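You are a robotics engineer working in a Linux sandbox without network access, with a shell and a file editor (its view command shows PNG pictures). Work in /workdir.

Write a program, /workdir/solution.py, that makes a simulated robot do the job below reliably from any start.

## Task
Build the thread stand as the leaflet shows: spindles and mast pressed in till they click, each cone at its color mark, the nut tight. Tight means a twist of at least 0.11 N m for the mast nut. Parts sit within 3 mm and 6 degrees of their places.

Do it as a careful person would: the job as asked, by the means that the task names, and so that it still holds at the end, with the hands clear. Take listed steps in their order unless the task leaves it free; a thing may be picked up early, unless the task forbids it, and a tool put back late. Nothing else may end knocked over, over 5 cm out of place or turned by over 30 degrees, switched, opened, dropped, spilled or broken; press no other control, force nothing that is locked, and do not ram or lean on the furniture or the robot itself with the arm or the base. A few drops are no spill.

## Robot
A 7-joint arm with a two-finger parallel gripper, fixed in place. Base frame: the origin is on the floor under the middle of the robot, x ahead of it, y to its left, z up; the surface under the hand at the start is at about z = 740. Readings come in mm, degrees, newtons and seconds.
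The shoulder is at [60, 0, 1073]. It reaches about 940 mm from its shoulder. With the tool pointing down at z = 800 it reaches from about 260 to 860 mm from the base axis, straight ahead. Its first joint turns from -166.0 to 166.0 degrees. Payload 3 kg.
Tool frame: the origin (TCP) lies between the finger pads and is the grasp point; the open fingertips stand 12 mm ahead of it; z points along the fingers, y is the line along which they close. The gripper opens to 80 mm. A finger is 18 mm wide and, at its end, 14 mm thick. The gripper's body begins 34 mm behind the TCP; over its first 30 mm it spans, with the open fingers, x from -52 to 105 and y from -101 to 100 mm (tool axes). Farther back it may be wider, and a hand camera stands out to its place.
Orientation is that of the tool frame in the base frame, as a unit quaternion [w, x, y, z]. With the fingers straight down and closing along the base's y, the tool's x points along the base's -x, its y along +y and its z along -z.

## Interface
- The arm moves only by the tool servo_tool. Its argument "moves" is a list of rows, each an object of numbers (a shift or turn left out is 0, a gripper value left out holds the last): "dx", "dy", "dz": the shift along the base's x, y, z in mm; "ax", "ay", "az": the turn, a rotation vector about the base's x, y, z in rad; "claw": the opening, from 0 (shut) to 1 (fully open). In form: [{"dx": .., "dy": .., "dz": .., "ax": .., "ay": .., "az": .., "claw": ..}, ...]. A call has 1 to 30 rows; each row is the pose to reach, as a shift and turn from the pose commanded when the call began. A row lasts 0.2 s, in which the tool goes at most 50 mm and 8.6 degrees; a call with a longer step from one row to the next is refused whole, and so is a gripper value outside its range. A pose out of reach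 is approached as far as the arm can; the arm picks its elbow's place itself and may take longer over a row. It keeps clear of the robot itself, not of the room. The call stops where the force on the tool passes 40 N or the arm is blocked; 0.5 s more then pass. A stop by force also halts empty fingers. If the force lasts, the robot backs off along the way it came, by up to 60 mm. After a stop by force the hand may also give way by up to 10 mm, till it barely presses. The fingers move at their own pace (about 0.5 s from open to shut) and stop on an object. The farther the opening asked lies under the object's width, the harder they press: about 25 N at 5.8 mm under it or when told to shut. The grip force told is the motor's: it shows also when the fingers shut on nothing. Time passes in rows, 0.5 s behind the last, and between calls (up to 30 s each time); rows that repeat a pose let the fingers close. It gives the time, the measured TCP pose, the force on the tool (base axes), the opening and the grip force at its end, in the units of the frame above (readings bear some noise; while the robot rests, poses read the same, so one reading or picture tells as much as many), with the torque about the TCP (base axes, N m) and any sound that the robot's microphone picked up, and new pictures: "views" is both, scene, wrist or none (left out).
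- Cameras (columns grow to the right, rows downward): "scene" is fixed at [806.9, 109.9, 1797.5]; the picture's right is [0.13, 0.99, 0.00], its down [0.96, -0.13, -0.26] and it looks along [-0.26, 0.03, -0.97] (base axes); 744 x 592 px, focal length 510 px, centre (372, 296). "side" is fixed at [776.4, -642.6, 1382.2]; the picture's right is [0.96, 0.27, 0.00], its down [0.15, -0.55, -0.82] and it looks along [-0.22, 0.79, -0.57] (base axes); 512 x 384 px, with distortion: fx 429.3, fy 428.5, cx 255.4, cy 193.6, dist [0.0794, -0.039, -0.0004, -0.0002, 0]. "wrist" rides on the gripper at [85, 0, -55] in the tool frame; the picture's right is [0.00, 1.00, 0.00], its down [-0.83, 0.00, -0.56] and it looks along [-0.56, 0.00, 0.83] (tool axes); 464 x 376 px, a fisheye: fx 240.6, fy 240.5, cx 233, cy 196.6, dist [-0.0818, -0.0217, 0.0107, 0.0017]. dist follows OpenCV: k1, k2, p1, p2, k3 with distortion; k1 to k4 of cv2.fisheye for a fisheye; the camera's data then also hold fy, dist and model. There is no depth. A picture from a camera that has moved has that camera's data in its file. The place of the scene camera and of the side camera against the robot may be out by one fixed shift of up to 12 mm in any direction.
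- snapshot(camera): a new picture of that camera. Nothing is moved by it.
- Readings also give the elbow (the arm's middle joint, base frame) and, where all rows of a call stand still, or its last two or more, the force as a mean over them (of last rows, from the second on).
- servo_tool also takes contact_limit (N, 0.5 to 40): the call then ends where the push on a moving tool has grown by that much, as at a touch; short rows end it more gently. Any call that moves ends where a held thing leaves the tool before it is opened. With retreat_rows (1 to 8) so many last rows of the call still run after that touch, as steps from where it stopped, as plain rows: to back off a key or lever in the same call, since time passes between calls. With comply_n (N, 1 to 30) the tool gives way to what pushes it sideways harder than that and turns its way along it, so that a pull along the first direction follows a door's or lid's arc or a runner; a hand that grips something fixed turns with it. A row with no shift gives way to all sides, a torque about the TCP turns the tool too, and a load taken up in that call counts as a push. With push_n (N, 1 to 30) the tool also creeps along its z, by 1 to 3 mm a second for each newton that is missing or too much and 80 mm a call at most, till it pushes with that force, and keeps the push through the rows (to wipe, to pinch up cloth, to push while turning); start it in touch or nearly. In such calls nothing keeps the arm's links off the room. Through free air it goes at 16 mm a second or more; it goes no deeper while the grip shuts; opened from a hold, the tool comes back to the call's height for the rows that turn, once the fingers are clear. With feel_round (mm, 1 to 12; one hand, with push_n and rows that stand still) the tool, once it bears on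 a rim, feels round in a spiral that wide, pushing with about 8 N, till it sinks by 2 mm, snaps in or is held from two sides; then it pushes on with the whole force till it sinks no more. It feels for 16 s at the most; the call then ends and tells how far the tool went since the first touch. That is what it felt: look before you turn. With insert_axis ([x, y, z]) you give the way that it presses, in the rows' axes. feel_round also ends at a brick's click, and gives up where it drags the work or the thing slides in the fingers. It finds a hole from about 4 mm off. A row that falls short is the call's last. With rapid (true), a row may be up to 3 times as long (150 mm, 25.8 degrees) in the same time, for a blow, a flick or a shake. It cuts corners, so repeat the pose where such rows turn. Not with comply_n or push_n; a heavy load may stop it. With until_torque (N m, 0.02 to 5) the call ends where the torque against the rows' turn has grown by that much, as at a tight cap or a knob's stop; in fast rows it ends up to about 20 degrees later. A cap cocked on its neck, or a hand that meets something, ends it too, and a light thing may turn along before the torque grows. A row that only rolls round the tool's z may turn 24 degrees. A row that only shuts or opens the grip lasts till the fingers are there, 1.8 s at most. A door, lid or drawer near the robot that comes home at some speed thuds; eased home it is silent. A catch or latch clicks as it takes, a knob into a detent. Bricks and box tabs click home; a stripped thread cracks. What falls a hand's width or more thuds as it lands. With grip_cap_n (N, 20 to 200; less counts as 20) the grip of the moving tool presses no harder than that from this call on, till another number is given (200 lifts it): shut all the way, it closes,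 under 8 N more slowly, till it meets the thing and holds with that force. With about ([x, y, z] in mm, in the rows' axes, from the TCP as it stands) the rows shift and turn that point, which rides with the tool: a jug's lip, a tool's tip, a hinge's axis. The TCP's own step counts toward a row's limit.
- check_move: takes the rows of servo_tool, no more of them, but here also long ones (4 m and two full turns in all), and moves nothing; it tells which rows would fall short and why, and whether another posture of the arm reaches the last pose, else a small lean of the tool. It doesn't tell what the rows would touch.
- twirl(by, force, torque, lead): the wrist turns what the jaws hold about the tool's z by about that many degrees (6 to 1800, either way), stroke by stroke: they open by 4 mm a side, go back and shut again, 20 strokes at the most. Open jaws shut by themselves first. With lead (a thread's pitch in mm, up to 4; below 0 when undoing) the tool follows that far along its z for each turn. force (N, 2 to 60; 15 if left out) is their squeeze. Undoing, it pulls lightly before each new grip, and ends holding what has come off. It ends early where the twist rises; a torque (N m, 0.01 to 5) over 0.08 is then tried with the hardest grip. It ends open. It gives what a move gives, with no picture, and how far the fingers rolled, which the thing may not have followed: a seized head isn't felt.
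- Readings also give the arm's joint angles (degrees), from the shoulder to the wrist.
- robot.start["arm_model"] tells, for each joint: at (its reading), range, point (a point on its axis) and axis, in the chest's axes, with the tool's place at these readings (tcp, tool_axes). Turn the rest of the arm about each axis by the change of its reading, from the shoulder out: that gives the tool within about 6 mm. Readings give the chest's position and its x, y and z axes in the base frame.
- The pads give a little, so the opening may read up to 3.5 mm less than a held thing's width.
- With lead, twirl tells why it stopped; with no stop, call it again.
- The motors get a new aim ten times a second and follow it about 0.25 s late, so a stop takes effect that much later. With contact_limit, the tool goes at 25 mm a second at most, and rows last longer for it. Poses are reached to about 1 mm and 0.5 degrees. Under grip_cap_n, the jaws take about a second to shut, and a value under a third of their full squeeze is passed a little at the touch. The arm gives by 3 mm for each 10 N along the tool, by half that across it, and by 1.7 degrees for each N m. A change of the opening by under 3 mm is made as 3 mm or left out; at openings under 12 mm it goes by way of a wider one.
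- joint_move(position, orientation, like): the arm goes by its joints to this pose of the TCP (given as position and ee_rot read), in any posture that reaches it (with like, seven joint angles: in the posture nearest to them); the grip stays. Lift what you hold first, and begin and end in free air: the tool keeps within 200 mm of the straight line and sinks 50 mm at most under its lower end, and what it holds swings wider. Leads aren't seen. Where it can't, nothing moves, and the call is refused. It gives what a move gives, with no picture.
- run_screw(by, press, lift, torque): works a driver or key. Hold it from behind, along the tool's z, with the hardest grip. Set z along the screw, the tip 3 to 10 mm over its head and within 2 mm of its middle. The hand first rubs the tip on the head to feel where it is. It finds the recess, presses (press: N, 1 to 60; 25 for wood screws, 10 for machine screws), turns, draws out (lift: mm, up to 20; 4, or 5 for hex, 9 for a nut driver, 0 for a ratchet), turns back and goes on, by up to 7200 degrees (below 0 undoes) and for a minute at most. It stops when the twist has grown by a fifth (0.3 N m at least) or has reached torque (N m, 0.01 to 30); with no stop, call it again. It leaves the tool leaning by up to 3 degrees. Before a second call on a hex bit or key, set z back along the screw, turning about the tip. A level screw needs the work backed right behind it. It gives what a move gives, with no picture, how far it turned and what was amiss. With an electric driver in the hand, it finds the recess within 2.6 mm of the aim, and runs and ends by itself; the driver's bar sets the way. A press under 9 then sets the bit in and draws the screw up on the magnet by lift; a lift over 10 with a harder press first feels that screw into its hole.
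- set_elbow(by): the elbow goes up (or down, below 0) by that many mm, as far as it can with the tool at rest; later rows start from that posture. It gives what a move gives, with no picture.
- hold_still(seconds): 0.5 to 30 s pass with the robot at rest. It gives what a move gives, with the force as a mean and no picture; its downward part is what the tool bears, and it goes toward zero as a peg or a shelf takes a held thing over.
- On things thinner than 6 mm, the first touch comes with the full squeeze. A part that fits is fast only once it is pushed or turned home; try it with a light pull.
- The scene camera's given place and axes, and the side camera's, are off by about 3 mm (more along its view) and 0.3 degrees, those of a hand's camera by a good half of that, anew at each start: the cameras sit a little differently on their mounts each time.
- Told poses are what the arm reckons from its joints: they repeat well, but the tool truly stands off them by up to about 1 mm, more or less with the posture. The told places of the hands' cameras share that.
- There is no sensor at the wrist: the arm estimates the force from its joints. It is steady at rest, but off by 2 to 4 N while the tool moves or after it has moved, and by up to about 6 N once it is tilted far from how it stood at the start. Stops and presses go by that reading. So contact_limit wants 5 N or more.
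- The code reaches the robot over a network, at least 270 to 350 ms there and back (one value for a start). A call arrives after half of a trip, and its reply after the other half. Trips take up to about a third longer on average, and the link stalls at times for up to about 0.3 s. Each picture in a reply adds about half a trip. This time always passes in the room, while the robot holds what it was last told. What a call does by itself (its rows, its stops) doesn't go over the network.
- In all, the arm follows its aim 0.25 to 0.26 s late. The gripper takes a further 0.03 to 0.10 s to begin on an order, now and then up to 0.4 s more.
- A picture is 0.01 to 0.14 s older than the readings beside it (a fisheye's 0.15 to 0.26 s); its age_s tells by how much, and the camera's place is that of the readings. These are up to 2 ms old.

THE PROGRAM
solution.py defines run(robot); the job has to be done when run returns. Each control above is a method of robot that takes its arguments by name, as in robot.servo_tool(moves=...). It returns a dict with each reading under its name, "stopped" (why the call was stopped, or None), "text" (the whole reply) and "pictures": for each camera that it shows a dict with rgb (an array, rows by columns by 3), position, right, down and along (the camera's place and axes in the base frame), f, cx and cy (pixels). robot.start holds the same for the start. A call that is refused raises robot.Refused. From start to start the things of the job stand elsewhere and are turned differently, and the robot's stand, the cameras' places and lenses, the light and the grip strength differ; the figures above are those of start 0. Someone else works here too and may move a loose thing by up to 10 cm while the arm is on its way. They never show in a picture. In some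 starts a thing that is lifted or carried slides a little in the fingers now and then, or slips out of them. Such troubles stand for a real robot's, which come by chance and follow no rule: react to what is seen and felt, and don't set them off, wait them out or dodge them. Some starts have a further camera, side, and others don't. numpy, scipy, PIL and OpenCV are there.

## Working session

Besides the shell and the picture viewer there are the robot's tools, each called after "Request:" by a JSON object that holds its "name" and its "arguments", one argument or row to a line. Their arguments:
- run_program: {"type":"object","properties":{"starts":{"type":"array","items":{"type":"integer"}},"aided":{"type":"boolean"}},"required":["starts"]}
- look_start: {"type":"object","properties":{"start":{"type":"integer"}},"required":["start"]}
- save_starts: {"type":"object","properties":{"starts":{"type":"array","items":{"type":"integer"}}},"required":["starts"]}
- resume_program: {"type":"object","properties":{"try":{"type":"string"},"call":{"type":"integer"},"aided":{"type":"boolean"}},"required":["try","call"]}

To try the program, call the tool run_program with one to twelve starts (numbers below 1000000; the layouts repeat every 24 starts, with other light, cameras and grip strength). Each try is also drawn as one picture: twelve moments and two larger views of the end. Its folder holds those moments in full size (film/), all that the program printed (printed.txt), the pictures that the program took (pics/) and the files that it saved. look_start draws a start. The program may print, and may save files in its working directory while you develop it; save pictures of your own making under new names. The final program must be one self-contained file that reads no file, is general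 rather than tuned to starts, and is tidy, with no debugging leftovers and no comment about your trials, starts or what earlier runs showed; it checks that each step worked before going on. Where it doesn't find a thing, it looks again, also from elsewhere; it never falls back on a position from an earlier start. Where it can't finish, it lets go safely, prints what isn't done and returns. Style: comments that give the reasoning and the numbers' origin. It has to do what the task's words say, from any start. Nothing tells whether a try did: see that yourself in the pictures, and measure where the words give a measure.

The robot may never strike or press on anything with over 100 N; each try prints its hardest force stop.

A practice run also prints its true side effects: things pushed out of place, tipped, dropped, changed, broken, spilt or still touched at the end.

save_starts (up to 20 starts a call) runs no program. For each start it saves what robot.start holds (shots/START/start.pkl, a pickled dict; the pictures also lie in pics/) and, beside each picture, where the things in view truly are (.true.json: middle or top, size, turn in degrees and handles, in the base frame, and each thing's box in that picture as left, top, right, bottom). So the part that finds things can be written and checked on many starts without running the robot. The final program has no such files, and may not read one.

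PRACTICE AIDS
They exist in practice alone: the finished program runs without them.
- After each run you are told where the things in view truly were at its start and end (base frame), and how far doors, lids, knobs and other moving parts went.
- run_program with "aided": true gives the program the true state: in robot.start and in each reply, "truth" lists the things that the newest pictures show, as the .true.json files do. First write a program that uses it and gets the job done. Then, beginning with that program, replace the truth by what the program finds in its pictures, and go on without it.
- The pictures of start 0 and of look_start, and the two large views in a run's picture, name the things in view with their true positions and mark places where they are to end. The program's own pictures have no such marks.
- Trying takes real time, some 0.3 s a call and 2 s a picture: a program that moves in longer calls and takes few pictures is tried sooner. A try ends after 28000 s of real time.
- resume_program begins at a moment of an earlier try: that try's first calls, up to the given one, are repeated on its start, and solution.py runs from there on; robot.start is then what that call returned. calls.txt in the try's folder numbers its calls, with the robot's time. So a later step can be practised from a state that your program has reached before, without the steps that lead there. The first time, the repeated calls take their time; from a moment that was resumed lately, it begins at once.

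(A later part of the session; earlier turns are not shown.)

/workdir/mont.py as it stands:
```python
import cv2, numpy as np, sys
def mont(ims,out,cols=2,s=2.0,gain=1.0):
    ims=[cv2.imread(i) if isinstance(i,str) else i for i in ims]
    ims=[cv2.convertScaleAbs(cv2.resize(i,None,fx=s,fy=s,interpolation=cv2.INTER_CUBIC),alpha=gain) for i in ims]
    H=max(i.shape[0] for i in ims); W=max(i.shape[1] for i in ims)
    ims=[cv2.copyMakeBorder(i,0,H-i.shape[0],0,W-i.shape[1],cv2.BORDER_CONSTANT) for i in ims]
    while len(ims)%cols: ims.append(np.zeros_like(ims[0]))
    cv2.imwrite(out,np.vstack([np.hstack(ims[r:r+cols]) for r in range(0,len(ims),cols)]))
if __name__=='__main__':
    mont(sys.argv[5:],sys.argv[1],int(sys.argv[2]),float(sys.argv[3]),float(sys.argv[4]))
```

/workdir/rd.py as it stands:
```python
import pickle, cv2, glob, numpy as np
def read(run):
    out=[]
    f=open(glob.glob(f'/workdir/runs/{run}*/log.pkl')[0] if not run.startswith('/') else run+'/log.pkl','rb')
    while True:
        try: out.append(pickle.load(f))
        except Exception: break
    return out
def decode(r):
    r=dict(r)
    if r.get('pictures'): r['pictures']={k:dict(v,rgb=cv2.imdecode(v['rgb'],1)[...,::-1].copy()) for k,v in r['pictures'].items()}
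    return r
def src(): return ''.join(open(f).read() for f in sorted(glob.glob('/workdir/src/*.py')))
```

Request:
{"name": "run_program", "arguments": {
  "starts": [153,154,155,156,157,158,159,160,161,162,163,164]
}}

```text
start 153: the program ran to its end; ended at 1106 s after 551 calls; force stops 0; side effects: none; picture: runs/027_start153/film.png
truly, at the start (base frame, mm): foam pad middle [332.0, 470.0, 753.0], turned 129.0 degrees; cone holder middle [319.0, 211.0, 768.0], turned 87.0 degrees; yellow thread cone middle [754.0, -169.0, 802.0], turned 81.0 degrees; foam pad middle [386.0, 269.0, 753.0], turned 125.0 degrees; cone holder middle [613.0, -156.0, 764.0], turned 39.0 degrees; green thread cone middle [765.0, 37.0, 802.0], turned -45.0 degrees; foam pad middle [353.0, 118.0, 753.0], turned -39.0 degrees; cone holder middle [417.0, 31.0, 759.0], turned -88.0 degrees; red thread cone middle [691.0, -38.0, 802.0], turned -45.0 degrees; foam pad middle [359.0, 346.0, 753.0], turned -150.0 degrees; cone holder middle [557.0, -11.0, 768.0], turned -70.0 degrees; blue thread cone middle [851.0, -75.0, 802.0], turned 141.0 degrees; thread guide bar middle [638.0, 242.0, 765.0], turned -45.0 degrees; spindle middle [359.0, 507.0, 794.0], turned -45.0 degrees; spindle middle [387.0, 479.0, 794.0], turned -45.0 degrees; spindle middle [415.0, 450.0, 794.0], turned -45.0 degrees
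truly, at the end (base frame, mm): foam pad middle [522.0, 179.0, 775.0], turned 83.0 degrees; cone holder middle [521.0, 179.0, 799.0], turned 58.0 degrees; yellow thread cone middle [468.0, 232.0, 833.0], turned 126.0 degrees; foam pad middle [575.0, 126.0, 775.0], turned 108.0 degrees; cone holder middle [628.0, 73.0, 799.0], turned 24.0 degrees; green thread cone middle [521.0, 179.0, 833.0], turned 0.0 degrees; foam pad middle [628.0, 73.0, 775.0], turned -51.0 degrees; cone holder middle [469.0, 232.0, 799.0], turned -73.0 degrees; red thread cone middle [574.0, 126.0, 833.0], turned -30.0 degrees; foam pad middle [469.0, 232.0, 775.0], turned -134.0 degrees; cone holder middle [575.0, 126.0, 799.0], turned -70.0 degrees; blue thread cone middle [628.0, 73.0, 833.0], turned 156.0 degrees; thread guide bar middle [581.0, 184.0, 975.0], turned -156.0 degrees; spindle middle [522.0, 179.0, 800.0], turned -88.0 degrees; spindle middle [575.0, 126.0, 800.0], turned -89.0 degrees; spindle middle [628.0, 73.0, 800.0], turned -88.0 degrees
Stopped: the guide bar is not square to the base.

start 154: the program ran to its end; ended at 1056 s after 586 calls; force stops 0; side effects: none; picture: runs/027_start154/film.png
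truly, at the start (base frame, mm): foam pad middle [56.0, 517.0, 753.0], turned -91.0 degrees; cone holder middle [201.0, 268.0, 759.0], turned -111.0 degrees; yellow thread cone middle [743.0, 393.0, 802.0], turned -131.0 degrees; foam pad middle [117.0, 444.0, 753.0], turned -15.0 degrees; cone holder middle [105.0, 269.0, 763.0], turned 108.0 degrees; green thread cone middle [615.0, 517.0, 802.0], turned 0.0 degrees; foam pad middle [19.0, 317.0, 753.0], turned -146.0 degrees; cone holder middle [654.0, 311.0, 768.0], turned -40.0 degrees; red thread cone middle [615.0, 412.0, 802.0], turned 0.0 degrees; foam pad middle [132.0, 346.0, 753.0], turned -111.0 degrees; cone holder middle [442.0, 349.0, 768.0], turned -72.0 degrees; blue thread cone middle [760.0, 523.0, 802.0], turned 96.0 degrees; thread guide bar middle [380.0, 572.0, 765.0], turned 0.0 degrees; spindle middle [-5.0, 562.0, 794.0], turned 0.0 degrees; spindle middle [35.0, 562.0, 794.0], turned 0.0 degrees; spindle middle [75.0, 562.0, 794.0], turned 0.0 degrees
truly, at the end (base frame, mm): foam pad middle [493.0, 445.0, 775.0], turned -137.0 degrees; cone holder middle [418.0, 445.0, 799.0], turned -112.0 degrees; yellow thread cone middle [267.0, 445.0, 833.0], turned -102.0 degrees; foam pad middle [417.0, 445.0, 775.0], turned -1.0 degrees; cone holder middle [492.0, 445.0, 799.0], turned 142.0 degrees; green thread cone middle [342.0, 445.0, 833.0], turned 60.0 degrees; foam pad middle [268.0, 445.0, 775.0], turned -156.0 degrees; cone holder middle [342.0, 445.0, 799.0], turned 19.0 degrees; red thread cone middle [416.0, 446.0, 833.0], turned 15.0 degrees; foam pad middle [343.0, 445.0, 775.0], turned -95.0 degrees; cone holder middle [268.0, 445.0, 799.0], turned -86.0 degrees; blue thread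 cone middle [492.0, 447.0, 833.0], turned 171.0 degrees; thread guide bar middle [380.0, 491.0, 975.0], turned -180.0 degrees; spindle middle [493.0, 445.0, 800.0], turned -46.0 degrees; spindle middle [418.0, 445.0, 800.0], turned -46.0 degrees; spindle middle [343.0, 444.0, 800.0], turned -31.0 degrees
nut: it isn't where it was last seen
The thread stand is built.

start 155: the program ran to its end; ended at 1078 s after 575 calls; force stops 0; side effects: none; picture: runs/027_start155/film.png
truly, at the start (base frame, mm): foam pad middle [7.0, 530.0, 753.0], turned -99.0 degrees; cone holder middle [51.0, 321.0, 763.0], turned -150.0 degrees; yellow thread cone middle [756.0, 397.0, 802.0], turned 4.0 degrees; foam pad middle [162.0, 540.0, 753.0], turned -49.0 degrees; cone holder middle [258.0, 318.0, 763.0], turned 32.0 degrees; green thread cone middle [615.0, 567.0, 802.0], turned 0.0 degrees; foam pad middle [48.0, 669.0, 751.0], turned -21.0 degrees; cone holder middle [548.0, 317.0, 763.0], turned 98.0 degrees; red thread cone middle [615.0, 462.0, 802.0], turned 0.0 degrees; foam pad middle [147.0, 400.0, 753.0], turned -100.0 degrees; cone holder middle [446.0, 401.0, 768.0], turned -160.0 degrees; blue thread cone middle [733.0, 546.0, 802.0], turned 39.0 degrees; thread guide bar middle [380.0, 622.0, 765.0], turned 0.0 degrees; spindle middle [-5.0, 612.0, 794.0], turned 0.0 degrees; spindle middle [35.0, 612.0, 794.0], turned 0.0 degrees; spindle middle [75.0, 612.0, 794.0], turned 0.0 degrees
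truly, at the end (base frame, mm): foam pad middle [342.0, 495.0, 775.0], turned -99.0 degrees; cone holder middle [492.0, 495.0, 799.0], turned 160.0 degrees; yellow thread cone middle [267.0, 496.0, 833.0], turned 34.0 degrees; foam pad middle [417.0, 495.0, 775.0], turned -107.0 degrees; cone holder middle [342.0, 495.0, 799.0], turned 31.0 degrees; green thread cone middle [341.0, 495.0, 833.0], turned 45.0 degrees; foam pad middle [493.0, 495.0, 775.0], turned -63.0 degrees; cone holder middle [417.0, 495.0, 799.0], turned 127.0 degrees; red thread cone middle [417.0, 495.0, 833.0], turned 15.0 degrees; foam pad middle [268.0, 495.0, 775.0], turned -101.0 degrees; cone holder middle [268.0, 495.0, 799.0], turned -174.0 degrees; blue thread cone middle [491.0, 495.0, 833.0], turned 129.0 degrees; thread guide bar middle [381.0, 542.0, 975.0], turned -180.0 degrees; spindle middle [493.0, 495.0, 800.0], turned -47.0 degrees; spindle middle [418.0, 495.0, 800.0], turned -47.0 degrees; spindle middle [343.0, 495.0, 800.0], turned -32.0 degrees
The thread stand is built.

start 156: the program ran to its end; ended at 1049 s after 546 calls; force stops 0; side effects: none; picture: runs/027_start156/film.png
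truly, at the start (base frame, mm): foam pad middle [-2.0, 359.0, 753.0], turned 107.0 degrees; cone holder middle [301.0, 345.0, 768.0], turned -143.0 degrees; yellow thread cone middle [708.0, 407.0, 802.0], turned 117.0 degrees; foam pad middle [34.0, 500.0, 753.0], turned -158.0 degrees; cone holder middle [502.0, 347.0, 768.0], turned -67.0 degrees; green thread cone middle [565.0, 567.0, 802.0], turned 0.0 degrees; foam pad middle [121.0, 332.0, 752.0], turned 21.0 degrees; cone holder middle [195.0, 349.0, 768.0], turned -38.0 degrees; red thread cone middle [565.0, 462.0, 802.0], turned 0.0 degrees; foam pad middle [115.0, 445.0, 753.0], turned -88.0 degrees; cone holder middle [412.0, 380.0, 768.0], turned 89.0 degrees; blue thread cone middle [677.0, 616.0, 802.0], turned 169.0 degrees; thread guide bar middle [330.0, 622.0, 765.0], turned 0.0 degrees; spindle middle [-55.0, 612.0, 794.0], turned 0.0 degrees; spindle middle [-15.0, 612.0, 794.0], turned 0.0 degrees; spindle middle [25.0, 612.0, 794.0], turned 0.0 degrees
truly, at the end (base frame, mm): foam pad middle [217.0, 495.0, 775.0], turned 105.0 degrees; cone holder middle [292.0, 495.0, 799.0], turned -142.0 degrees; yellow thread cone middle [216.0, 495.0, 833.0], turned 162.0 degrees; foam pad middle [367.0, 495.0, 775.0], turned -174.0 degrees; cone holder middle [217.0, 495.0, 799.0], turned -55.0 degrees; green thread cone middle [292.0, 495.0, 833.0], turned 45.0 degrees; foam pad middle [443.0, 494.0, 775.0], turned 10.0 degrees; cone holder middle [368.0, 495.0, 799.0], turned -54.0 degrees; red thread cone middle [367.0, 495.0, 833.0], turned 15.0 degrees; foam pad middle [292.0, 495.0, 775.0], turned -103.0 degrees; cone holder middle [443.0, 495.0, 799.0], turned 68.0 degrees; blue thread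 cone middle [441.0, 496.0, 833.0], turned -131.0 degrees; thread guide bar middle [331.0, 541.0, 975.0], turned 0.0 degrees; spindle middle [368.0, 495.0, 800.0], turned -44.0 degrees; spindle middle [218.0, 495.0, 800.0], turned -31.0 degrees; spindle middle [443.0, 495.0, 800.0], turned -44.0 degrees
The thread stand is built.

start 157: the program ran to its end; ended at 1895 s after 831 calls; force stops 0; side effects: none; picture: runs/027_start157/film.png
truly, at the start (base frame, mm): foam pad middle [503.0, 590.0, 750.0], turned -2.0 degrees; cone holder middle [414.0, 143.0, 754.0], turned 142.0 degrees; yellow thread cone middle [829.0, -110.0, 802.0], turned -19.0 degrees; foam pad middle [458.0, 443.0, 753.0], turned -45.0 degrees; cone holder middle [292.0, 331.0, 768.0], turned 170.0 degrees; green thread cone middle [836.0, 107.0, 802.0], turned -45.0 degrees; foam pad middle [426.0, 239.0, 753.0], turned 49.0 degrees; cone holder middle [630.0, -6.0, 768.0], turned 96.0 degrees; red thread cone middle [762.0, 33.0, 802.0], turned -45.0 degrees; foam pad middle [363.0, 380.0, 753.0], turned 60.0 degrees; cone holder middle [613.0, 69.0, 768.0], turned -45.0 degrees; blue thread cone middle [950.0, 28.0, 802.0], turned 170.0 degrees; thread guide bar middle [709.0, 313.0, 765.0], turned -45.0 degrees; spindle middle [429.0, 578.0, 794.0], turned -45.0 degrees; spindle middle [458.0, 549.0, 794.0], turned -45.0 degrees; spindle middle [486.0, 521.0, 794.0], turned -45.0 degrees
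truly, at the end (base frame, mm): foam pad middle [698.0, 143.0, 775.0], turned -43.0 degrees; cone holder middle [698.0, 144.0, 799.0], turned -25.0 degrees; yellow thread cone middle [539.0, 303.0, 833.0], turned 26.0 degrees; foam pad middle [645.0, 196.0, 775.0], turned -90.0 degrees; cone holder middle [539.0, 303.0, 799.0], turned 125.0 degrees; green thread cone middle [592.0, 250.0, 833.0], turned -14.0 degrees; foam pad middle [539.0, 302.0, 775.0], turned 90.0 degrees; cone holder middle [592.0, 250.0, 799.0], turned 111.0 degrees; red thread cone middle [645.0, 198.0, 833.0], turned -4.0 degrees; foam pad middle [593.0, 249.0, 775.0], turned 76.0 degrees; cone holder middle [645.0, 196.0, 799.0], turned -25.0 degrees; blue thread cone middle [699.0, 144.0, 833.0], turned -99.0 degrees; thread guide bar middle [240.0, 514.0, 744.0], turned 45.0 degrees; spindle middle [698.0, 143.0, 800.0], turned -88.0 degrees; spindle middle [539.0, 302.0, 800.0], turned -62.0 degrees; black mast tube middle [651.0, 255.0, 813.0], turned -60.0 degrees
foam pad: it slipped out of the fingers
red cone: it slipped out of the fingers
upper mast: it slipped out of the fingers
upper mast: the hand can't get at it
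upper mast: the hand can't get at it
Stopped: no upper mast is to be seen.
Not fitted: upper mast, guide bar, nut.

start 158: the program ran to its end; ended at 1056 s after 563 calls; force stops 0; side effects: none; picture: runs/027_start158/film.png
truly, at the start (base frame, mm): foam pad middle [230.0, 392.0, 753.0], turned -9.0 degrees; cone holder middle [332.0, 118.0, 763.0], turned -34.0 degrees; yellow thread cone middle [739.0, -159.0, 802.0], turned -86.0 degrees; foam pad middle [461.0, 116.0, 753.0], turned 44.0 degrees; cone holder middle [289.0, 197.0, 768.0], turned 43.0 degrees; green thread cone middle [765.0, 37.0, 802.0], turned -45.0 degrees; foam pad middle [206.0, 268.0, 753.0], turned -121.0 degrees; cone holder middle [637.0, -186.0, 763.0], turned 127.0 degrees; red thread cone middle [691.0, -38.0, 802.0], turned -45.0 degrees; foam pad middle [363.0, 346.0, 753.0], turned 5.0 degrees; cone holder middle [660.0, -114.0, 768.0], turned -178.0 degrees; blue thread cone middle [837.0, -76.0, 802.0], turned -98.0 degrees; thread guide bar middle [638.0, 242.0, 765.0], turned -45.0 degrees; spindle middle [359.0, 507.0, 794.0], turned -45.0 degrees; spindle middle [387.0, 479.0, 794.0], turned -45.0 degrees; spindle middle [415.0, 450.0, 794.0], turned -45.0 degrees
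truly, at the end (base frame, mm): foam pad middle [469.0, 232.0, 775.0], turned -18.0 degrees; cone holder middle [627.0, 72.0, 799.0], turned 10.0 degrees; yellow thread cone middle [469.0, 230.0, 833.0], turned -38.0 degrees; foam pad middle [521.0, 179.0, 775.0], turned 75.0 degrees; cone holder middle [574.0, 126.0, 799.0], turned 24.0 degrees; green thread cone middle [521.0, 179.0, 833.0], turned 1.0 degrees; foam pad middle [627.0, 73.0, 775.0], turned 149.0 degrees; cone holder middle [469.0, 231.0, 799.0], turned 160.0 degrees; red thread cone middle [574.0, 126.0, 833.0], turned -30.0 degrees; foam pad middle [574.0, 126.0, 775.0], turned -40.0 degrees; cone holder middle [521.0, 178.0, 799.0], turned -179.0 degrees; blue thread cone middle [627.0, 73.0, 833.0], turned -83.0 degrees; thread guide bar middle [581.0, 184.0, 975.0], turned -45.0 degrees; spindle middle [521.0, 178.0, 800.0], turned -88.0 degrees; spindle middle [575.0, 125.0, 800.0], turned -89.0 degrees; spindle middle [468.0, 231.0, 800.0], turned -60.0 degrees
The thread stand is built.

start 159: the program ran to its end; ended at 1120 s after 635 calls; force stops 0; side effects: none; picture: runs/027_start159/film.png
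truly, at the start (base frame, mm): foam pad middle [435.0, 66.0, 753.0], turned 1.0 degrees; cone holder middle [310.0, 96.0, 768.0], turned 142.0 degrees; yellow thread cone middle [364.0, -666.0, 802.0], turned 167.0 degrees; foam pad middle [351.0, -246.0, 753.0], turned 93.0 degrees; cone holder middle [268.0, -346.0, 763.0], turned 5.0 degrees; green thread cone middle [517.0, -515.0, 802.0], turned -90.0 degrees; foam pad middle [329.0, -96.0, 753.0], turned 15.0 degrees; cone holder middle [323.0, -14.0, 768.0], turned -48.0 degrees; red thread cone middle [412.0, -515.0, 802.0], turned -90.0 degrees; foam pad middle [471.0, -17.0, 753.0], turned -53.0 degrees; cone holder middle [332.0, -385.0, 768.0], turned -90.0 degrees; blue thread cone middle [493.0, -632.0, 802.0], turned 162.0 degrees; thread guide bar middle [572.0, -280.0, 765.0], turned -90.0 degrees; spindle middle [562.0, 105.0, 794.0], turned -90.0 degrees; spindle middle [562.0, 65.0, 794.0], turned -90.0 degrees; spindle middle [562.0, 25.0, 794.0], turned -90.0 degrees
truly, at the end (base frame, mm): foam pad middle [445.0, -168.0, 775.0], turned -17.0 degrees; cone holder middle [445.0, -392.0, 799.0], turned 66.0 degrees; yellow thread cone middle [446.0, -167.0, 833.0], turned -148.0 degrees; foam pad middle [445.0, -242.0, 775.0], turned 63.0 degrees; cone holder middle [446.0, -242.0, 799.0], turned 34.0 degrees; green thread cone middle [446.0, -242.0, 833.0], turned -45.0 degrees; foam pad middle [445.0, -393.0, 775.0], turned -18.0 degrees; cone holder middle [446.0, -317.0, 799.0], turned -92.0 degrees; red thread cone middle [446.0, -317.0, 833.0], turned -70.0 degrees; foam pad middle [445.0, -318.0, 775.0], turned -38.0 degrees; cone holder middle [446.0, -167.0, 799.0], turned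 -66.0 degrees; blue thread cone middle [446.0, -392.0, 833.0], turned 162.0 degrees; thread guide bar middle [491.0, -280.0, 975.0], turned -90.0 degrees; spindle middle [445.0, -317.0, 800.0], turned -149.0 degrees; spindle middle [445.0, -242.0, 800.0], turned -137.0 degrees; spindle middle [445.0, -392.0, 800.0], turned -148.0 degrees
foam pad: it slipped out of the fingers
upper mast: it has slid in the fingers
guide bar: it slipped out of the fingers
guide bar: it isn't where it was last seen
The thread stand is built.

start 160: the program ran to its end; ended at 1061 s after 555 calls; force stops 0; side effects: none; picture: runs/027_start160/film.png
truly, at the start (base frame, mm): foam pad middle [310.0, 467.0, 753.0], turned 82.0 degrees; cone holder middle [513.0, 95.0, 768.0], turned -65.0 degrees; yellow thread cone middle [787.0, -131.0, 802.0], turned 31.0 degrees; foam pad middle [508.0, 525.0, 749.0], turned -145.0 degrees; cone holder middle [332.0, 267.0, 768.0], turned 92.0 degrees; green thread cone middle [800.0, 72.0, 802.0], turned -45.0 degrees; foam pad middle [264.0, 305.0, 753.0], turned 82.0 degrees; cone holder middle [401.0, 124.0, 763.0], turned 24.0 degrees; red thread cone middle [726.0, -2.0, 802.0], turned -45.0 degrees; foam pad middle [454.0, 328.0, 753.0], turned -138.0 degrees; cone holder middle [590.0, 3.0, 768.0], turned -105.0 degrees; blue thread cone middle [928.0, 20.0, 802.0], turned -12.0 degrees; thread guide bar middle [673.0, 277.0, 765.0], turned -45.0 degrees; spindle middle [394.0, 542.0, 794.0], turned -45.0 degrees; spindle middle [422.0, 514.0, 794.0], turned -45.0 degrees; spindle middle [450.0, 486.0, 794.0], turned -45.0 degrees
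truly, at the end (base frame, mm): foam pad middle [610.0, 161.0, 775.0], turned 37.0 degrees; cone holder middle [610.0, 161.0, 799.0], turned -80.0 degrees; yellow thread cone middle [504.0, 267.0, 833.0], turned 76.0 degrees; foam pad middle [662.0, 109.0, 775.0], turned -173.0 degrees; cone holder middle [504.0, 267.0, 799.0], turned 69.0 degrees; green thread cone middle [557.0, 214.0, 833.0], turned 0.0 degrees; foam pad middle [504.0, 268.0, 775.0], turned 66.0 degrees; cone holder middle [663.0, 108.0, 799.0], turned 24.0 degrees; red thread cone middle [610.0, 161.0, 833.0], turned -30.0 degrees; foam pad middle [558.0, 215.0, 775.0], turned -161.0 degrees; cone holder middle [557.0, 214.0, 799.0], turned -105.0 degrees; blue thread cone middle [663.0, 109.0, 833.0], turned 80.0 degrees; thread guide bar middle [615.0, 220.0, 975.0], turned -45.0 degrees; spindle middle [557.0, 214.0, 800.0], turned -87.0 degrees; spindle middle [610.0, 161.0, 800.0], turned -88.0 degrees; spindle middle [504.0, 267.0, 800.0], turned -60.0 degrees
The thread stand is built.

start 161: the program ran to its end; ended at 1283 s after 721 calls; force stops 1, the hardest at 44 N; side effects: none; picture: runs/027_start161/film.png
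truly, at the start (base frame, mm): foam pad middle [9.0, 600.0, 753.0], turned 47.0 degrees; cone holder middle [320.0, 414.0, 768.0], turned -130.0 degrees; yellow thread cone middle [715.0, 512.0, 802.0], turned 0.0 degrees; foam pad middle [175.0, 553.0, 753.0], turned -89.0 degrees; cone holder middle [213.0, 389.0, 768.0], turned 50.0 degrees; green thread cone middle [615.0, 617.0, 802.0], turned 0.0 degrees; foam pad middle [67.0, 421.0, 753.0], turned -80.0 degrees; cone holder middle [374.0, 369.0, 763.0], turned 0.0 degrees; red thread cone middle [615.0, 512.0, 802.0], turned 0.0 degrees; foam pad middle [139.0, 444.0, 753.0], turned 90.0 degrees; cone holder middle [703.0, 438.0, 768.0], turned 99.0 degrees; blue thread cone middle [738.0, 602.0, 802.0], turned 133.0 degrees; thread guide bar middle [380.0, 672.0, 765.0], turned 0.0 degrees; spindle middle [-5.0, 662.0, 794.0], turned 0.0 degrees; spindle middle [35.0, 662.0, 794.0], turned 0.0 degrees; spindle middle [75.0, 662.0, 794.0], turned 0.0 degrees
truly, at the end (base frame, mm): foam pad middle [417.0, 545.0, 775.0], turned 9.0 degrees; cone holder middle [343.0, 546.0, 799.0], turned -113.0 degrees; yellow thread cone middle [268.0, 546.0, 833.0], turned 30.0 degrees; foam pad middle [493.0, 545.0, 775.0], turned 171.0 degrees; cone holder middle [268.0, 545.0, 799.0], turned 51.0 degrees; green thread cone middle [343.0, 546.0, 833.0], turned -14.0 degrees; foam pad middle [268.0, 544.0, 775.0], turned -81.0 degrees; cone holder middle [492.0, 546.0, 799.0], turned 21.0 degrees; red thread cone middle [418.0, 547.0, 833.0], turned 106.0 degrees; foam pad middle [343.0, 545.0, 775.0], turned 38.0 degrees; cone holder middle [417.0, 546.0, 799.0], turned 113.0 degrees; blue thread cone middle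 [492.0, 547.0, 833.0], turned -151.0 degrees; thread guide bar middle [379.0, 591.0, 975.0], turned -180.0 degrees; spindle middle [493.0, 545.0, 800.0], turned -47.0 degrees; spindle middle [418.0, 545.0, 800.0], turned -32.0 degrees; spindle middle [343.0, 545.0, 800.0], turned -32.0 degrees
foam pad: it isn't where it was last seen
foam pad: the fingers are empty
foam pad: it slipped out of the fingers
foam pad: the fingers closed to 38 mm
foam pad: it did not go on
foam pad: it isn't where it was last seen
The thread stand is built.

start 162: the program ran to its end; ended at 1081 s after 570 calls; force stops 0; side effects: none; picture: runs/027_start162/film.png
truly, at the start (base frame, mm): foam pad middle [310.0, 399.0, 753.0], turned -21.0 degrees; cone holder middle [279.0, 322.0, 768.0], turned -51.0 degrees; yellow thread cone middle [882.0, -86.0, 802.0], turned 157.0 degrees; foam pad middle [422.0, 408.0, 753.0], turned -45.0 degrees; cone holder middle [311.0, 209.0, 763.0], turned 162.0 degrees; green thread cone middle [800.0, 72.0, 802.0], turned -45.0 degrees; foam pad middle [393.0, 147.0, 752.0], turned 33.0 degrees; cone holder middle [542.0, 129.0, 768.0], turned -131.0 degrees; red thread cone middle [726.0, -2.0, 802.0], turned -45.0 degrees; foam pad middle [363.0, 312.0, 753.0], turned 82.0 degrees; cone holder middle [684.0, -94.0, 768.0], turned 114.0 degrees; blue thread cone middle [915.0, 33.0, 802.0], turned 69.0 degrees; thread guide bar middle [673.0, 277.0, 765.0], turned -45.0 degrees; spindle middle [394.0, 542.0, 794.0], turned -45.0 degrees; spindle middle [422.0, 514.0, 794.0], turned -45.0 degrees; spindle middle [450.0, 486.0, 794.0], turned -45.0 degrees
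truly, at the end (base frame, mm): foam pad middle [505.0, 267.0, 775.0], turned -36.0 degrees; cone holder middle [504.0, 267.0, 799.0], turned -89.0 degrees; yellow thread cone middle [504.0, 267.0, 833.0], turned -173.0 degrees; foam pad middle [610.0, 160.0, 775.0], turned -67.0 degrees; cone holder middle [663.0, 108.0, 799.0], turned 109.0 degrees; green thread cone middle [557.0, 214.0, 833.0], turned -74.0 degrees; foam pad middle [664.0, 108.0, 775.0], turned 25.0 degrees; cone holder middle [557.0, 214.0, 799.0], turned -135.0 degrees; red thread cone middle [682.0, 250.0, 771.0], turned -114.0 degrees; foam pad middle [557.0, 214.0, 775.0], turned -126.0 degrees; cone holder middle [551.0, 31.0, 763.0], turned 7.0 degrees; blue thread cone middle [662.0, 107.0, 833.0], turned 148.0 degrees; thread guide bar middle [616.0, 220.0, 975.0], turned -37.0 degrees; spindle middle [557.0, 214.0, 800.0], turned -88.0 degrees; spindle middle [610.0, 161.0, 800.0], turned -89.0 degrees; spindle middle [663.0, 108.0, 800.0], turned -89.0 degrees
foam pad: it slipped out of the fingers
Stopped: the guide bar is not square to the base.

start 163: the program ran to its end; ended at 1091 s after 586 calls; force stops 0; side effects: none; picture: runs/027_start163/film.png
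truly, at the start (base frame, mm): foam pad middle [158.0, 356.0, 753.0], turned 168.0 degrees; cone holder middle [7.0, 287.0, 754.0], turned -162.0 degrees; yellow thread cone middle [678.0, 477.0, 802.0], turned -155.0 degrees; foam pad middle [33.0, 526.0, 753.0], turned 62.0 degrees; cone holder middle [245.0, 382.0, 768.0], turned 0.0 degrees; green thread cone middle [515.0, 567.0, 802.0], turned 0.0 degrees; foam pad middle [-122.0, 411.0, 753.0], turned -128.0 degrees; cone holder middle [439.0, 320.0, 759.0], turned 117.0 degrees; red thread cone middle [515.0, 462.0, 802.0], turned 0.0 degrees; foam pad middle [28.0, 432.0, 753.0], turned 27.0 degrees; cone holder middle [552.0, 370.0, 768.0], turned -73.0 degrees; blue thread cone middle [637.0, 612.0, 802.0], turned 75.0 degrees; thread guide bar middle [280.0, 622.0, 765.0], turned 0.0 degrees; spindle middle [-105.0, 612.0, 794.0], turned 0.0 degrees; spindle middle [-65.0, 612.0, 794.0], turned 0.0 degrees; spindle middle [-25.0, 612.0, 794.0], turned 0.0 degrees
truly, at the end (base frame, mm): foam pad middle [318.0, 495.0, 775.0], turned 153.0 degrees; cone holder middle [393.0, 496.0, 799.0], turned -111.0 degrees; yellow thread cone middle [168.0, 495.0, 833.0], turned -110.0 degrees; foam pad middle [393.0, 496.0, 775.0], turned 4.0 degrees; cone holder middle [168.0, 495.0, 799.0], turned 60.0 degrees; green thread cone middle [243.0, 495.0, 833.0], turned 45.0 degrees; foam pad middle [168.0, 495.0, 775.0], turned -158.0 degrees; cone holder middle [317.0, 494.0, 799.0], turned 145.0 degrees; red thread cone middle [318.0, 495.0, 833.0], turned 15.0 degrees; foam pad middle [243.0, 495.0, 775.0], turned 13.0 degrees; cone holder middle [243.0, 495.0, 799.0], turned -23.0 degrees; blue thread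 cone middle [392.0, 496.0, 833.0], turned 120.0 degrees; thread guide bar middle [280.0, 540.0, 975.0], turned 0.0 degrees; spindle middle [243.0, 495.0, 800.0], turned -43.0 degrees; spindle middle [318.0, 495.0, 800.0], turned -43.0 degrees; spindle middle [393.0, 495.0, 800.0], turned -43.0 degrees
The thread stand is built.

start 164: the program ran to its end; ended at 1014 s after 541 calls; force stops 0; side effects: none; picture: runs/027_start164/film.png
truly, at the start (base frame, mm): foam pad middle [-8.0, 413.0, 753.0], turned -66.0 degrees; cone holder middle [238.0, 298.0, 768.0], turned 36.0 degrees; yellow thread cone middle [721.0, 379.0, 802.0], turned -72.0 degrees; foam pad middle [139.0, 485.0, 753.0], turned -13.0 degrees; cone holder middle [511.0, 270.0, 759.0], turned 157.0 degrees; green thread cone middle [615.0, 517.0, 802.0], turned 0.0 degrees; foam pad middle [51.0, 318.0, 753.0], turned 60.0 degrees; cone holder middle [356.0, 302.0, 768.0], turned 156.0 degrees; red thread cone middle [615.0, 412.0, 802.0], turned 0.0 degrees; foam pad middle [154.0, 411.0, 753.0], turned -176.0 degrees; cone holder middle [485.0, 332.0, 768.0], turned 0.0 degrees; blue thread cone middle [746.0, 508.0, 802.0], turned 58.0 degrees; thread guide bar middle [380.0, 572.0, 765.0], turned 0.0 degrees; spindle middle [-5.0, 562.0, 794.0], turned 0.0 degrees; spindle middle [35.0, 562.0, 794.0], turned 0.0 degrees; spindle middle [75.0, 562.0, 794.0], turned 0.0 degrees
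truly, at the end (base frame, mm): foam pad middle [268.0, 446.0, 775.0], turned -81.0 degrees; cone holder middle [343.0, 445.0, 799.0], turned 36.0 degrees; yellow thread cone middle [267.0, 445.0, 833.0], turned -42.0 degrees; foam pad middle [493.0, 445.0, 775.0], turned -62.0 degrees; cone holder middle [493.0, 445.0, 799.0], turned 171.0 degrees; green thread cone middle [342.0, 446.0, 833.0], turned 60.0 degrees; foam pad middle [343.0, 445.0, 775.0], turned 45.0 degrees; cone holder middle [268.0, 445.0, 799.0], turned 157.0 degrees; red thread cone middle [418.0, 445.0, 833.0], turned 15.0 degrees; foam pad middle [418.0, 445.0, 775.0], turned -177.0 degrees; cone holder middle [418.0, 445.0, 799.0], turned -15.0 degrees; blue thread cone middle [492.0, 446.0, 833.0], turned 133.0 degrees; thread guide bar middle [380.0, 491.0, 975.0], turned -180.0 degrees; spindle middle [493.0, 445.0, 800.0], turned -47.0 degrees; spindle middle [418.0, 445.0, 800.0], turned -47.0 degrees; spindle middle [343.0, 445.0, 800.0], turned -32.0 degrees
The thread stand is built.
```

View /workdir/runs/027_start162/film.png

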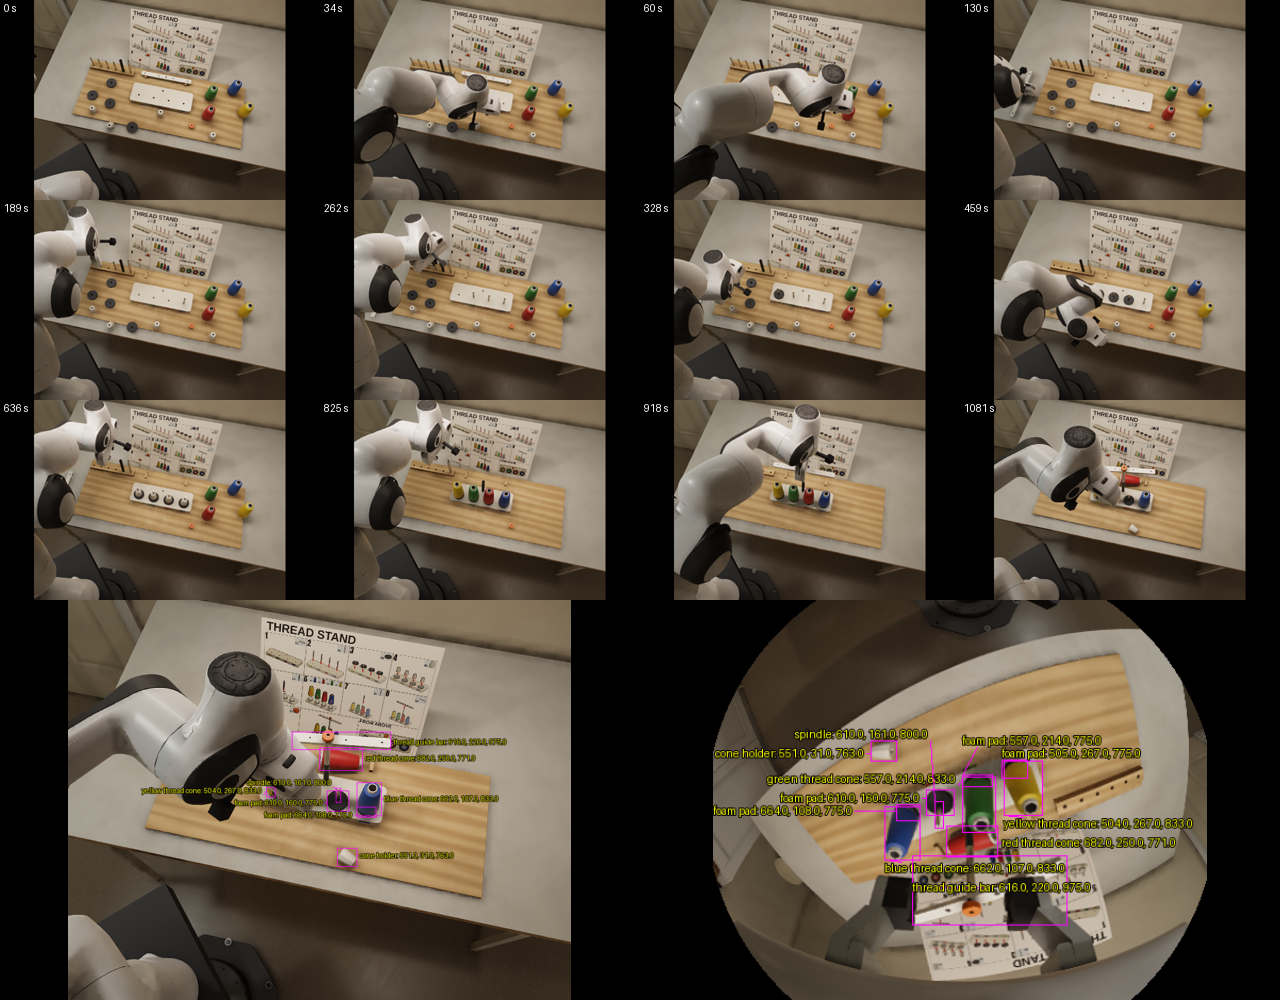

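```bash
cd /workdir && ls runs/027_start162 && ls runs/027_start162/pics | wc -l && ls runs/027_start162/pics | tail -5 && head -5 runs/027_start162/calls.txt | cut -c1-300 && cat lg.py
```

```text
calls.txt
film
film.png
pics
printed.txt
solution.py
202
618_wrist.png
619_wrist.json
619_wrist.png
622_wrist.json
622_wrist.png
1 0.8 s check_move
2 4.9 s servo_tool
3 5.2 s snapshot
4 6.0 s check_move
5 10.0 s servo_tool
"""Views of a dev run: lg.load(run) -> {call number: View with .part, .things}."""
from rd import *
exec(src())
from mont import mont
np.set_printoptions(precision=1,suppress=True,linewidth=200)
KINDS={k.name:k for k in (SPINDLE,LOWER_MAST,UPPER_MAST,PAD,HOLDER,NUT,BAR,*CONES.values())}
def thing(t):
    p=Bar(t[1]) if t[0]=='guide bar' else Part(KINDS[t[0]],t[1]); p.pose=Pose(t[1],t[2]); return p
def load(run):
    L=read(run); out={}
    for i,(n,k,r) in enumerate(L):
        if n=='tag':
            r=decode(L[i-1][2]); kit=Pose(*k['kit']); v=View(r['pictures']['wrist'],kit,np.array(k['mount']),np.array(k['white']))
            v.tool=Pose(*k['tool']); f,b,_=hand_blocks(k['opening'],v.tool); v.hand=f+b[:3]; v.opening=k['opening']
            v.part=k['part'] and thing(k['part']); v.things=[thing(t) for t in k['things']]
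            v.truth=[dict(t,at=kit.into(np.array(t['centre'],float))) for t in r.get('truth',[])]; out[k['n']]=v
    return out
def draw(v,parts,covers=(),scale=2,crop=None,gain=1.3,col=(0,255,0),text=''):
    im=cv2.convertScaleAbs(cv2.resize(v.rgb[...,::-1].astype(np.uint8),None,fx=scale,fy=scale,interpolation=cv2.INTER_CUBIC),alpha=gain)
    for p in parts:
        pts,_,bold,_=edges_in(v,p,covers)
        for q,b in zip((v.project(pts)+.5)*scale-.5,bold): cv2.circle(im,tuple(np.round(q).astype(int).tolist()),1,col if b else (255,0,255),-1)
    if crop:
        c=(v.project(parts[0].middle)*scale).astype(int); im=cv2.copyMakeBorder(im,crop,crop,crop,crop,0); c=np.clip(c,0,np.array(im.shape[1::-1])-2*crop-1); im=im[c[1]:c[1]+2*crop,c[0]:c[0]+2*crop].copy()
    cv2.putText(im,str(text),(4,16),0,.55,(0,255,255),1)
    return im
if __name__=='__main__':
    import sys
    V=load(sys.argv[1]); sc=float(sys.argv[2]); ims=[]
    for n in map(int,sys.argv[3:]):
        v=V[max(k for k in V if k<=n)]; ims.append(draw(v,[v.part] if v.part else v.things,scale=sc,text=n))
    mont(ims,'v/a.png',min(len(ims),int(1900/(464*sc))),1)
def crop(v,pt,half,sc,parts=(),text='',gain=1.4):
    im=draw(v,parts,scale=sc,gain=gain); c=np.clip((v.project(np.array(pt,float))*sc).astype(int),0,np.array(im.shape[1::-1])-1)
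    im=cv2.copyMakeBorder(im,half,half,half,half,0); im=im[c[1]:c[1]+2*half,c[0]:c[0]+2*half].copy(); cv2.putText(im,str(text),(4,16),0,.55,(0,255,255),1); return im
```

```bash
cd /workdir && awk '$2>880' runs/027_start162/calls.txt | grep -v check_move | cut -c1-110 | tr '\n' ';' ; echo; ls runs/027_start162/pics/*.png | tail -16; ls runs/027_start162/film; cat mont.py
```

```text
533 881.9 s servo_tool;534 882.3 s snapshot;535 884.4 s servo_tool;536 886.7 s servo_tool;537 888.4 s servo_tool;538 890.3 s servo_tool;539 890.7 s snapshot;543 897.2 s servo_tool;544 897.6 s snapshot;547 903.7 s servo_tool;548 904.1 s snapshot;551 906.6 s servo_tool;552 909.0 s servo_tool;553 910.5 s servo_tool;554 912.1 s servo_tool;556 918.3 s servo_tool;557 918.7 s snapshot;558 920.8 s servo_tool;559 923.1 s servo_tool;560 963.2 s twirl;561 1010.9 s twirl;562 1066.4 s twirl;563 1067.8 s servo_tool;564 1069.7 s servo_tool;565 1070.1 s snapshot;566 1071.1 s snapshot;568 1074.8 s servo_tool;569 1075.2 s snapshot;570 1080.4 s servo_tool;
runs/027_start162/pics/525_wrist.png
runs/027_start162/pics/534_wrist.png
runs/027_start162/pics/540_wrist.png
runs/027_start162/pics/546_wrist.png
runs/027_start162/pics/550_wrist.png
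runs/027_start162/pics/559_wrist.png
runs/027_start162/pics/570_wrist.png
runs/027_start162/pics/574_wrist.png
runs/027_start162/pics/584_wrist.png
runs/027_start162/pics/589_wrist.png
runs/027_start162/pics/594_wrist.png
runs/027_start162/pics/598_wrist.png
runs/027_start162/pics/608_wrist.png
runs/027_start162/pics/618_wrist.png
runs/027_start162/pics/619_wrist.png
runs/027_start162/pics/622_wrist.png
00_0s.png
01_34s.png
02_60s.png
03_130s.png
04_189s.png
05_262s.png
06_328s.png
07_459s.png
08_636s.png
09_825s.png
10_918s.png
11_1081s.png
import cv2, numpy as np, sys
def mont(ims,out,cols=2,s=2.0,gain=1.0):
    ims=[cv2.imread(i) if isinstance(i,str) else i for i in ims]
    ims=[cv2.convertScaleAbs(cv2.resize(i,None,fx=s,fy=s,interpolation=cv2.INTER_CUBIC),alpha=gain) for i in ims]
    H=max(i.shape[0] for i in ims); W=max(i.shape[1] for i in ims)
    ims=[cv2.copyMakeBorder(i,0,H-i.shape[0],0,W-i.shape[1],cv2.BORDER_CONSTANT) for i in ims]
    while len(ims)%cols: ims.append(np.zeros_like(ims[0]))
    cv2.imwrite(out,np.vstack([np.hstack(ims[r:r+cols]) for r in range(0,len(ims),cols)]))
if __name__=='__main__':
    mont(sys.argv[5:],sys.argv[1],int(sys.argv[2]),float(sys.argv[3]),float(sys.argv[4]))
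```

```bash
cd /workdir && P=runs/027_start162/pics; python3 mont.py v/a.png 3 1.2 1.2 $P/589_wrist.png $P/594_wrist.png $P/608_wrist.png $P/618_wrist.png $P/619_wrist.png $P/622_wrist.png; cat $P/608_wrist.json | cut -c1-600
```

```text
{"position": [675.3, 158.0, 1078.1], "right": [-0.7087, -0.7055, -0.0034], "down": [-0.5837, 0.5838, 0.5644], "along": [-0.3962, 0.402, -0.8255], "f": 240.6, "cx": 233.0, "cy": 196.6, "fy": 240.5, "dist": [-0.0818, -0.0217, 0.0107, 0.0017], "model": "fisheye", "age_s": 0.217}
```

View /workdir/v/a.png

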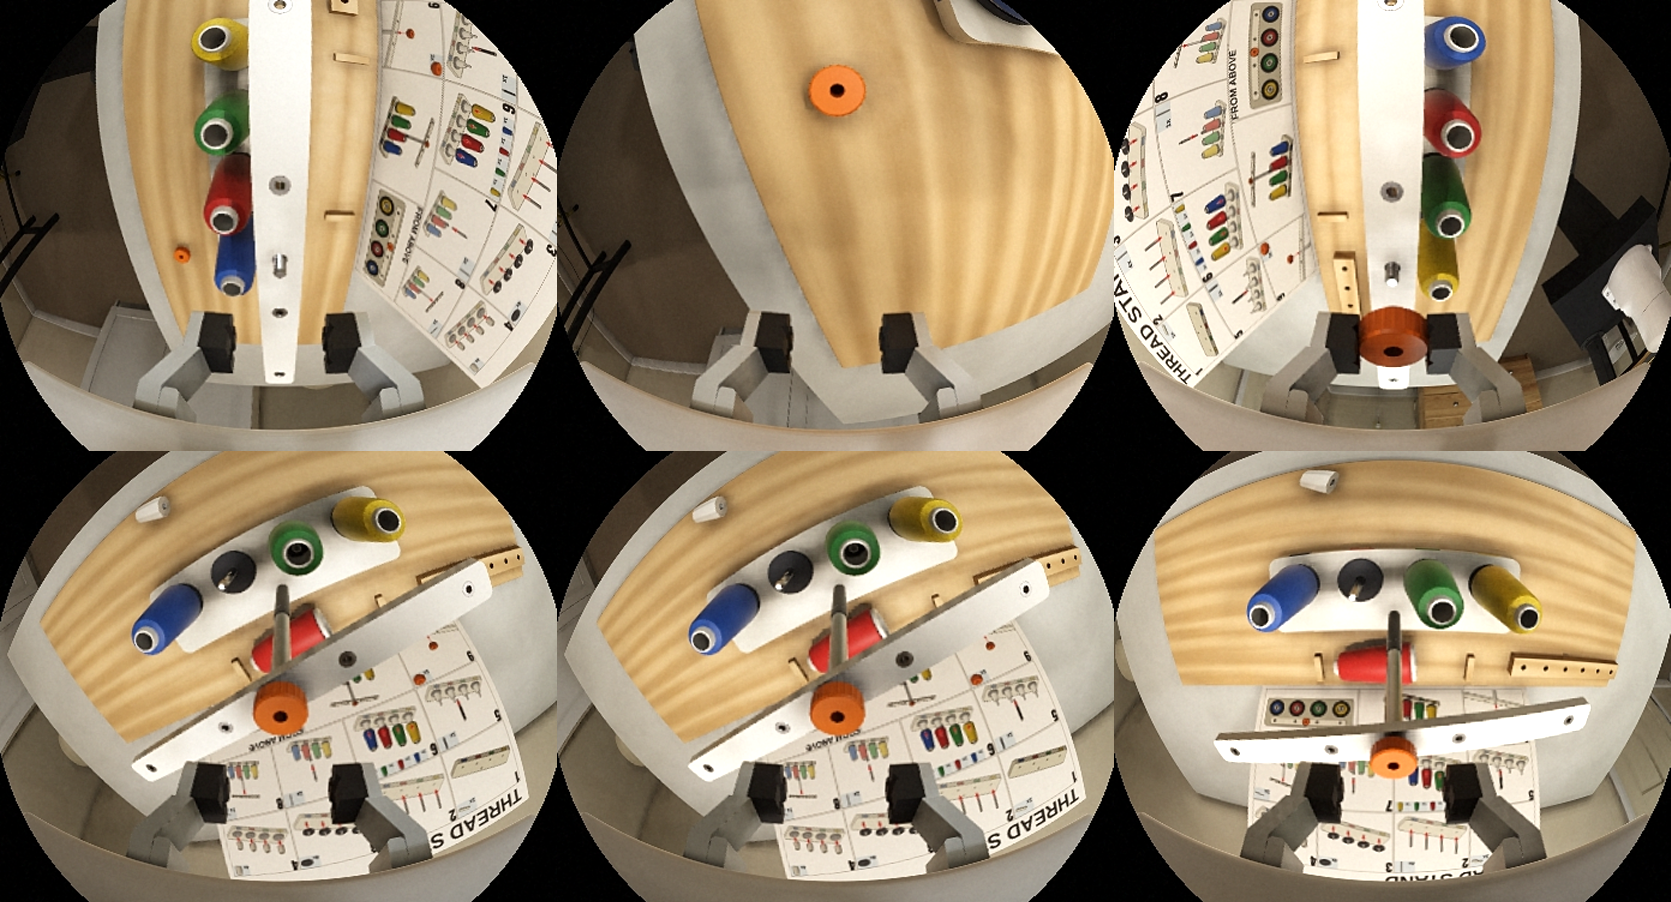

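```bash
cd /workdir && for s in 153 154 155 156 158 159 160 161 162 163 164; do echo $s $(grep -B1 twirl runs/027_start$s/calls.txt | tr '\n' ';'); done; P=runs/027_start153/pics; python3 mont.py v/a.png 3 1.2 1.2 $(ls $P/*.png | tail -7 | sed '3d'); ls $P/*.png | tail -7; tail -22 runs/027_start153/calls.txt | tr '\n' ';'
```

```text
153 539 883.6 s servo_tool;540 925.8 s twirl;541 992.6 s twirl;542 1057.9 s twirl;543 1090.4 s twirl;
154 575 898.3 s servo_tool;576 938.5 s twirl;577 986.1 s twirl;578 1042.3 s twirl;
155 564 913.3 s servo_tool;565 960.3 s twirl;566 1009.2 s twirl;567 1064.7 s twirl;
156 534 870.4 s servo_tool;535 918.1 s twirl;536 965.6 s twirl;537 1014.2 s twirl;538 1033.8 s twirl;
158 552 899.9 s servo_tool;553 939.7 s twirl;554 986.9 s twirl;555 1041.8 s twirl;
159 624 954.5 s servo_tool;625 1002.5 s twirl;626 1051.0 s twirl;627 1107.8 s twirl;
160 544 897.2 s servo_tool;545 944.4 s twirl;546 991.6 s twirl;547 1047.0 s twirl;
161 710 1118.9 s servo_tool;711 1160.3 s twirl;712 1210.4 s twirl;713 1269.0 s twirl;
162 559 923.1 s servo_tool;560 963.2 s twirl;561 1010.9 s twirl;562 1066.4 s twirl;
163 574 917.0 s servo_tool;575 957.8 s twirl;576 1007.5 s twirl;577 1055.4 s twirl;578 1075.6 s twirl;
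164 529 840.6 s servo_tool;530 888.6 s twirl;531 937.4 s twirl;532 986.1 s twirl;533 997.9 s twirl;
runs/027_start153/pics/567_wrist.png
runs/027_start153/pics/572_wrist.png
runs/027_start153/pics/577_wrist.png
runs/027_start153/pics/586_wrist.png
runs/027_start153/pics/598_wrist.png
runs/027_start153/pics/599_wrist.png
runs/027_start153/pics/602_wrist.png
530 865.7 s check_move;531 867.0 s servo_tool;532 869.3 s servo_tool;533 870.9 s servo_tool;534 872.6 s servo_tool;535 873.2 s check_move;536 879.1 s servo_tool;537 879.6 s snapshot;538 881.8 s servo_tool;539 883.6 s servo_tool;540 925.8 s twirl;541 992.6 s twirl;542 1057.9 s twirl;543 1090.4 s twirl;544 1091.9 s servo_tool;545 1093.9 s servo_tool;546 1094.2 s snapshot;547 1095.3 s snapshot;548 1096.4 s check_move;549 1100.1 s servo_tool;550 1100.5 s snapshot;551 1105.7 s servo_tool;
```

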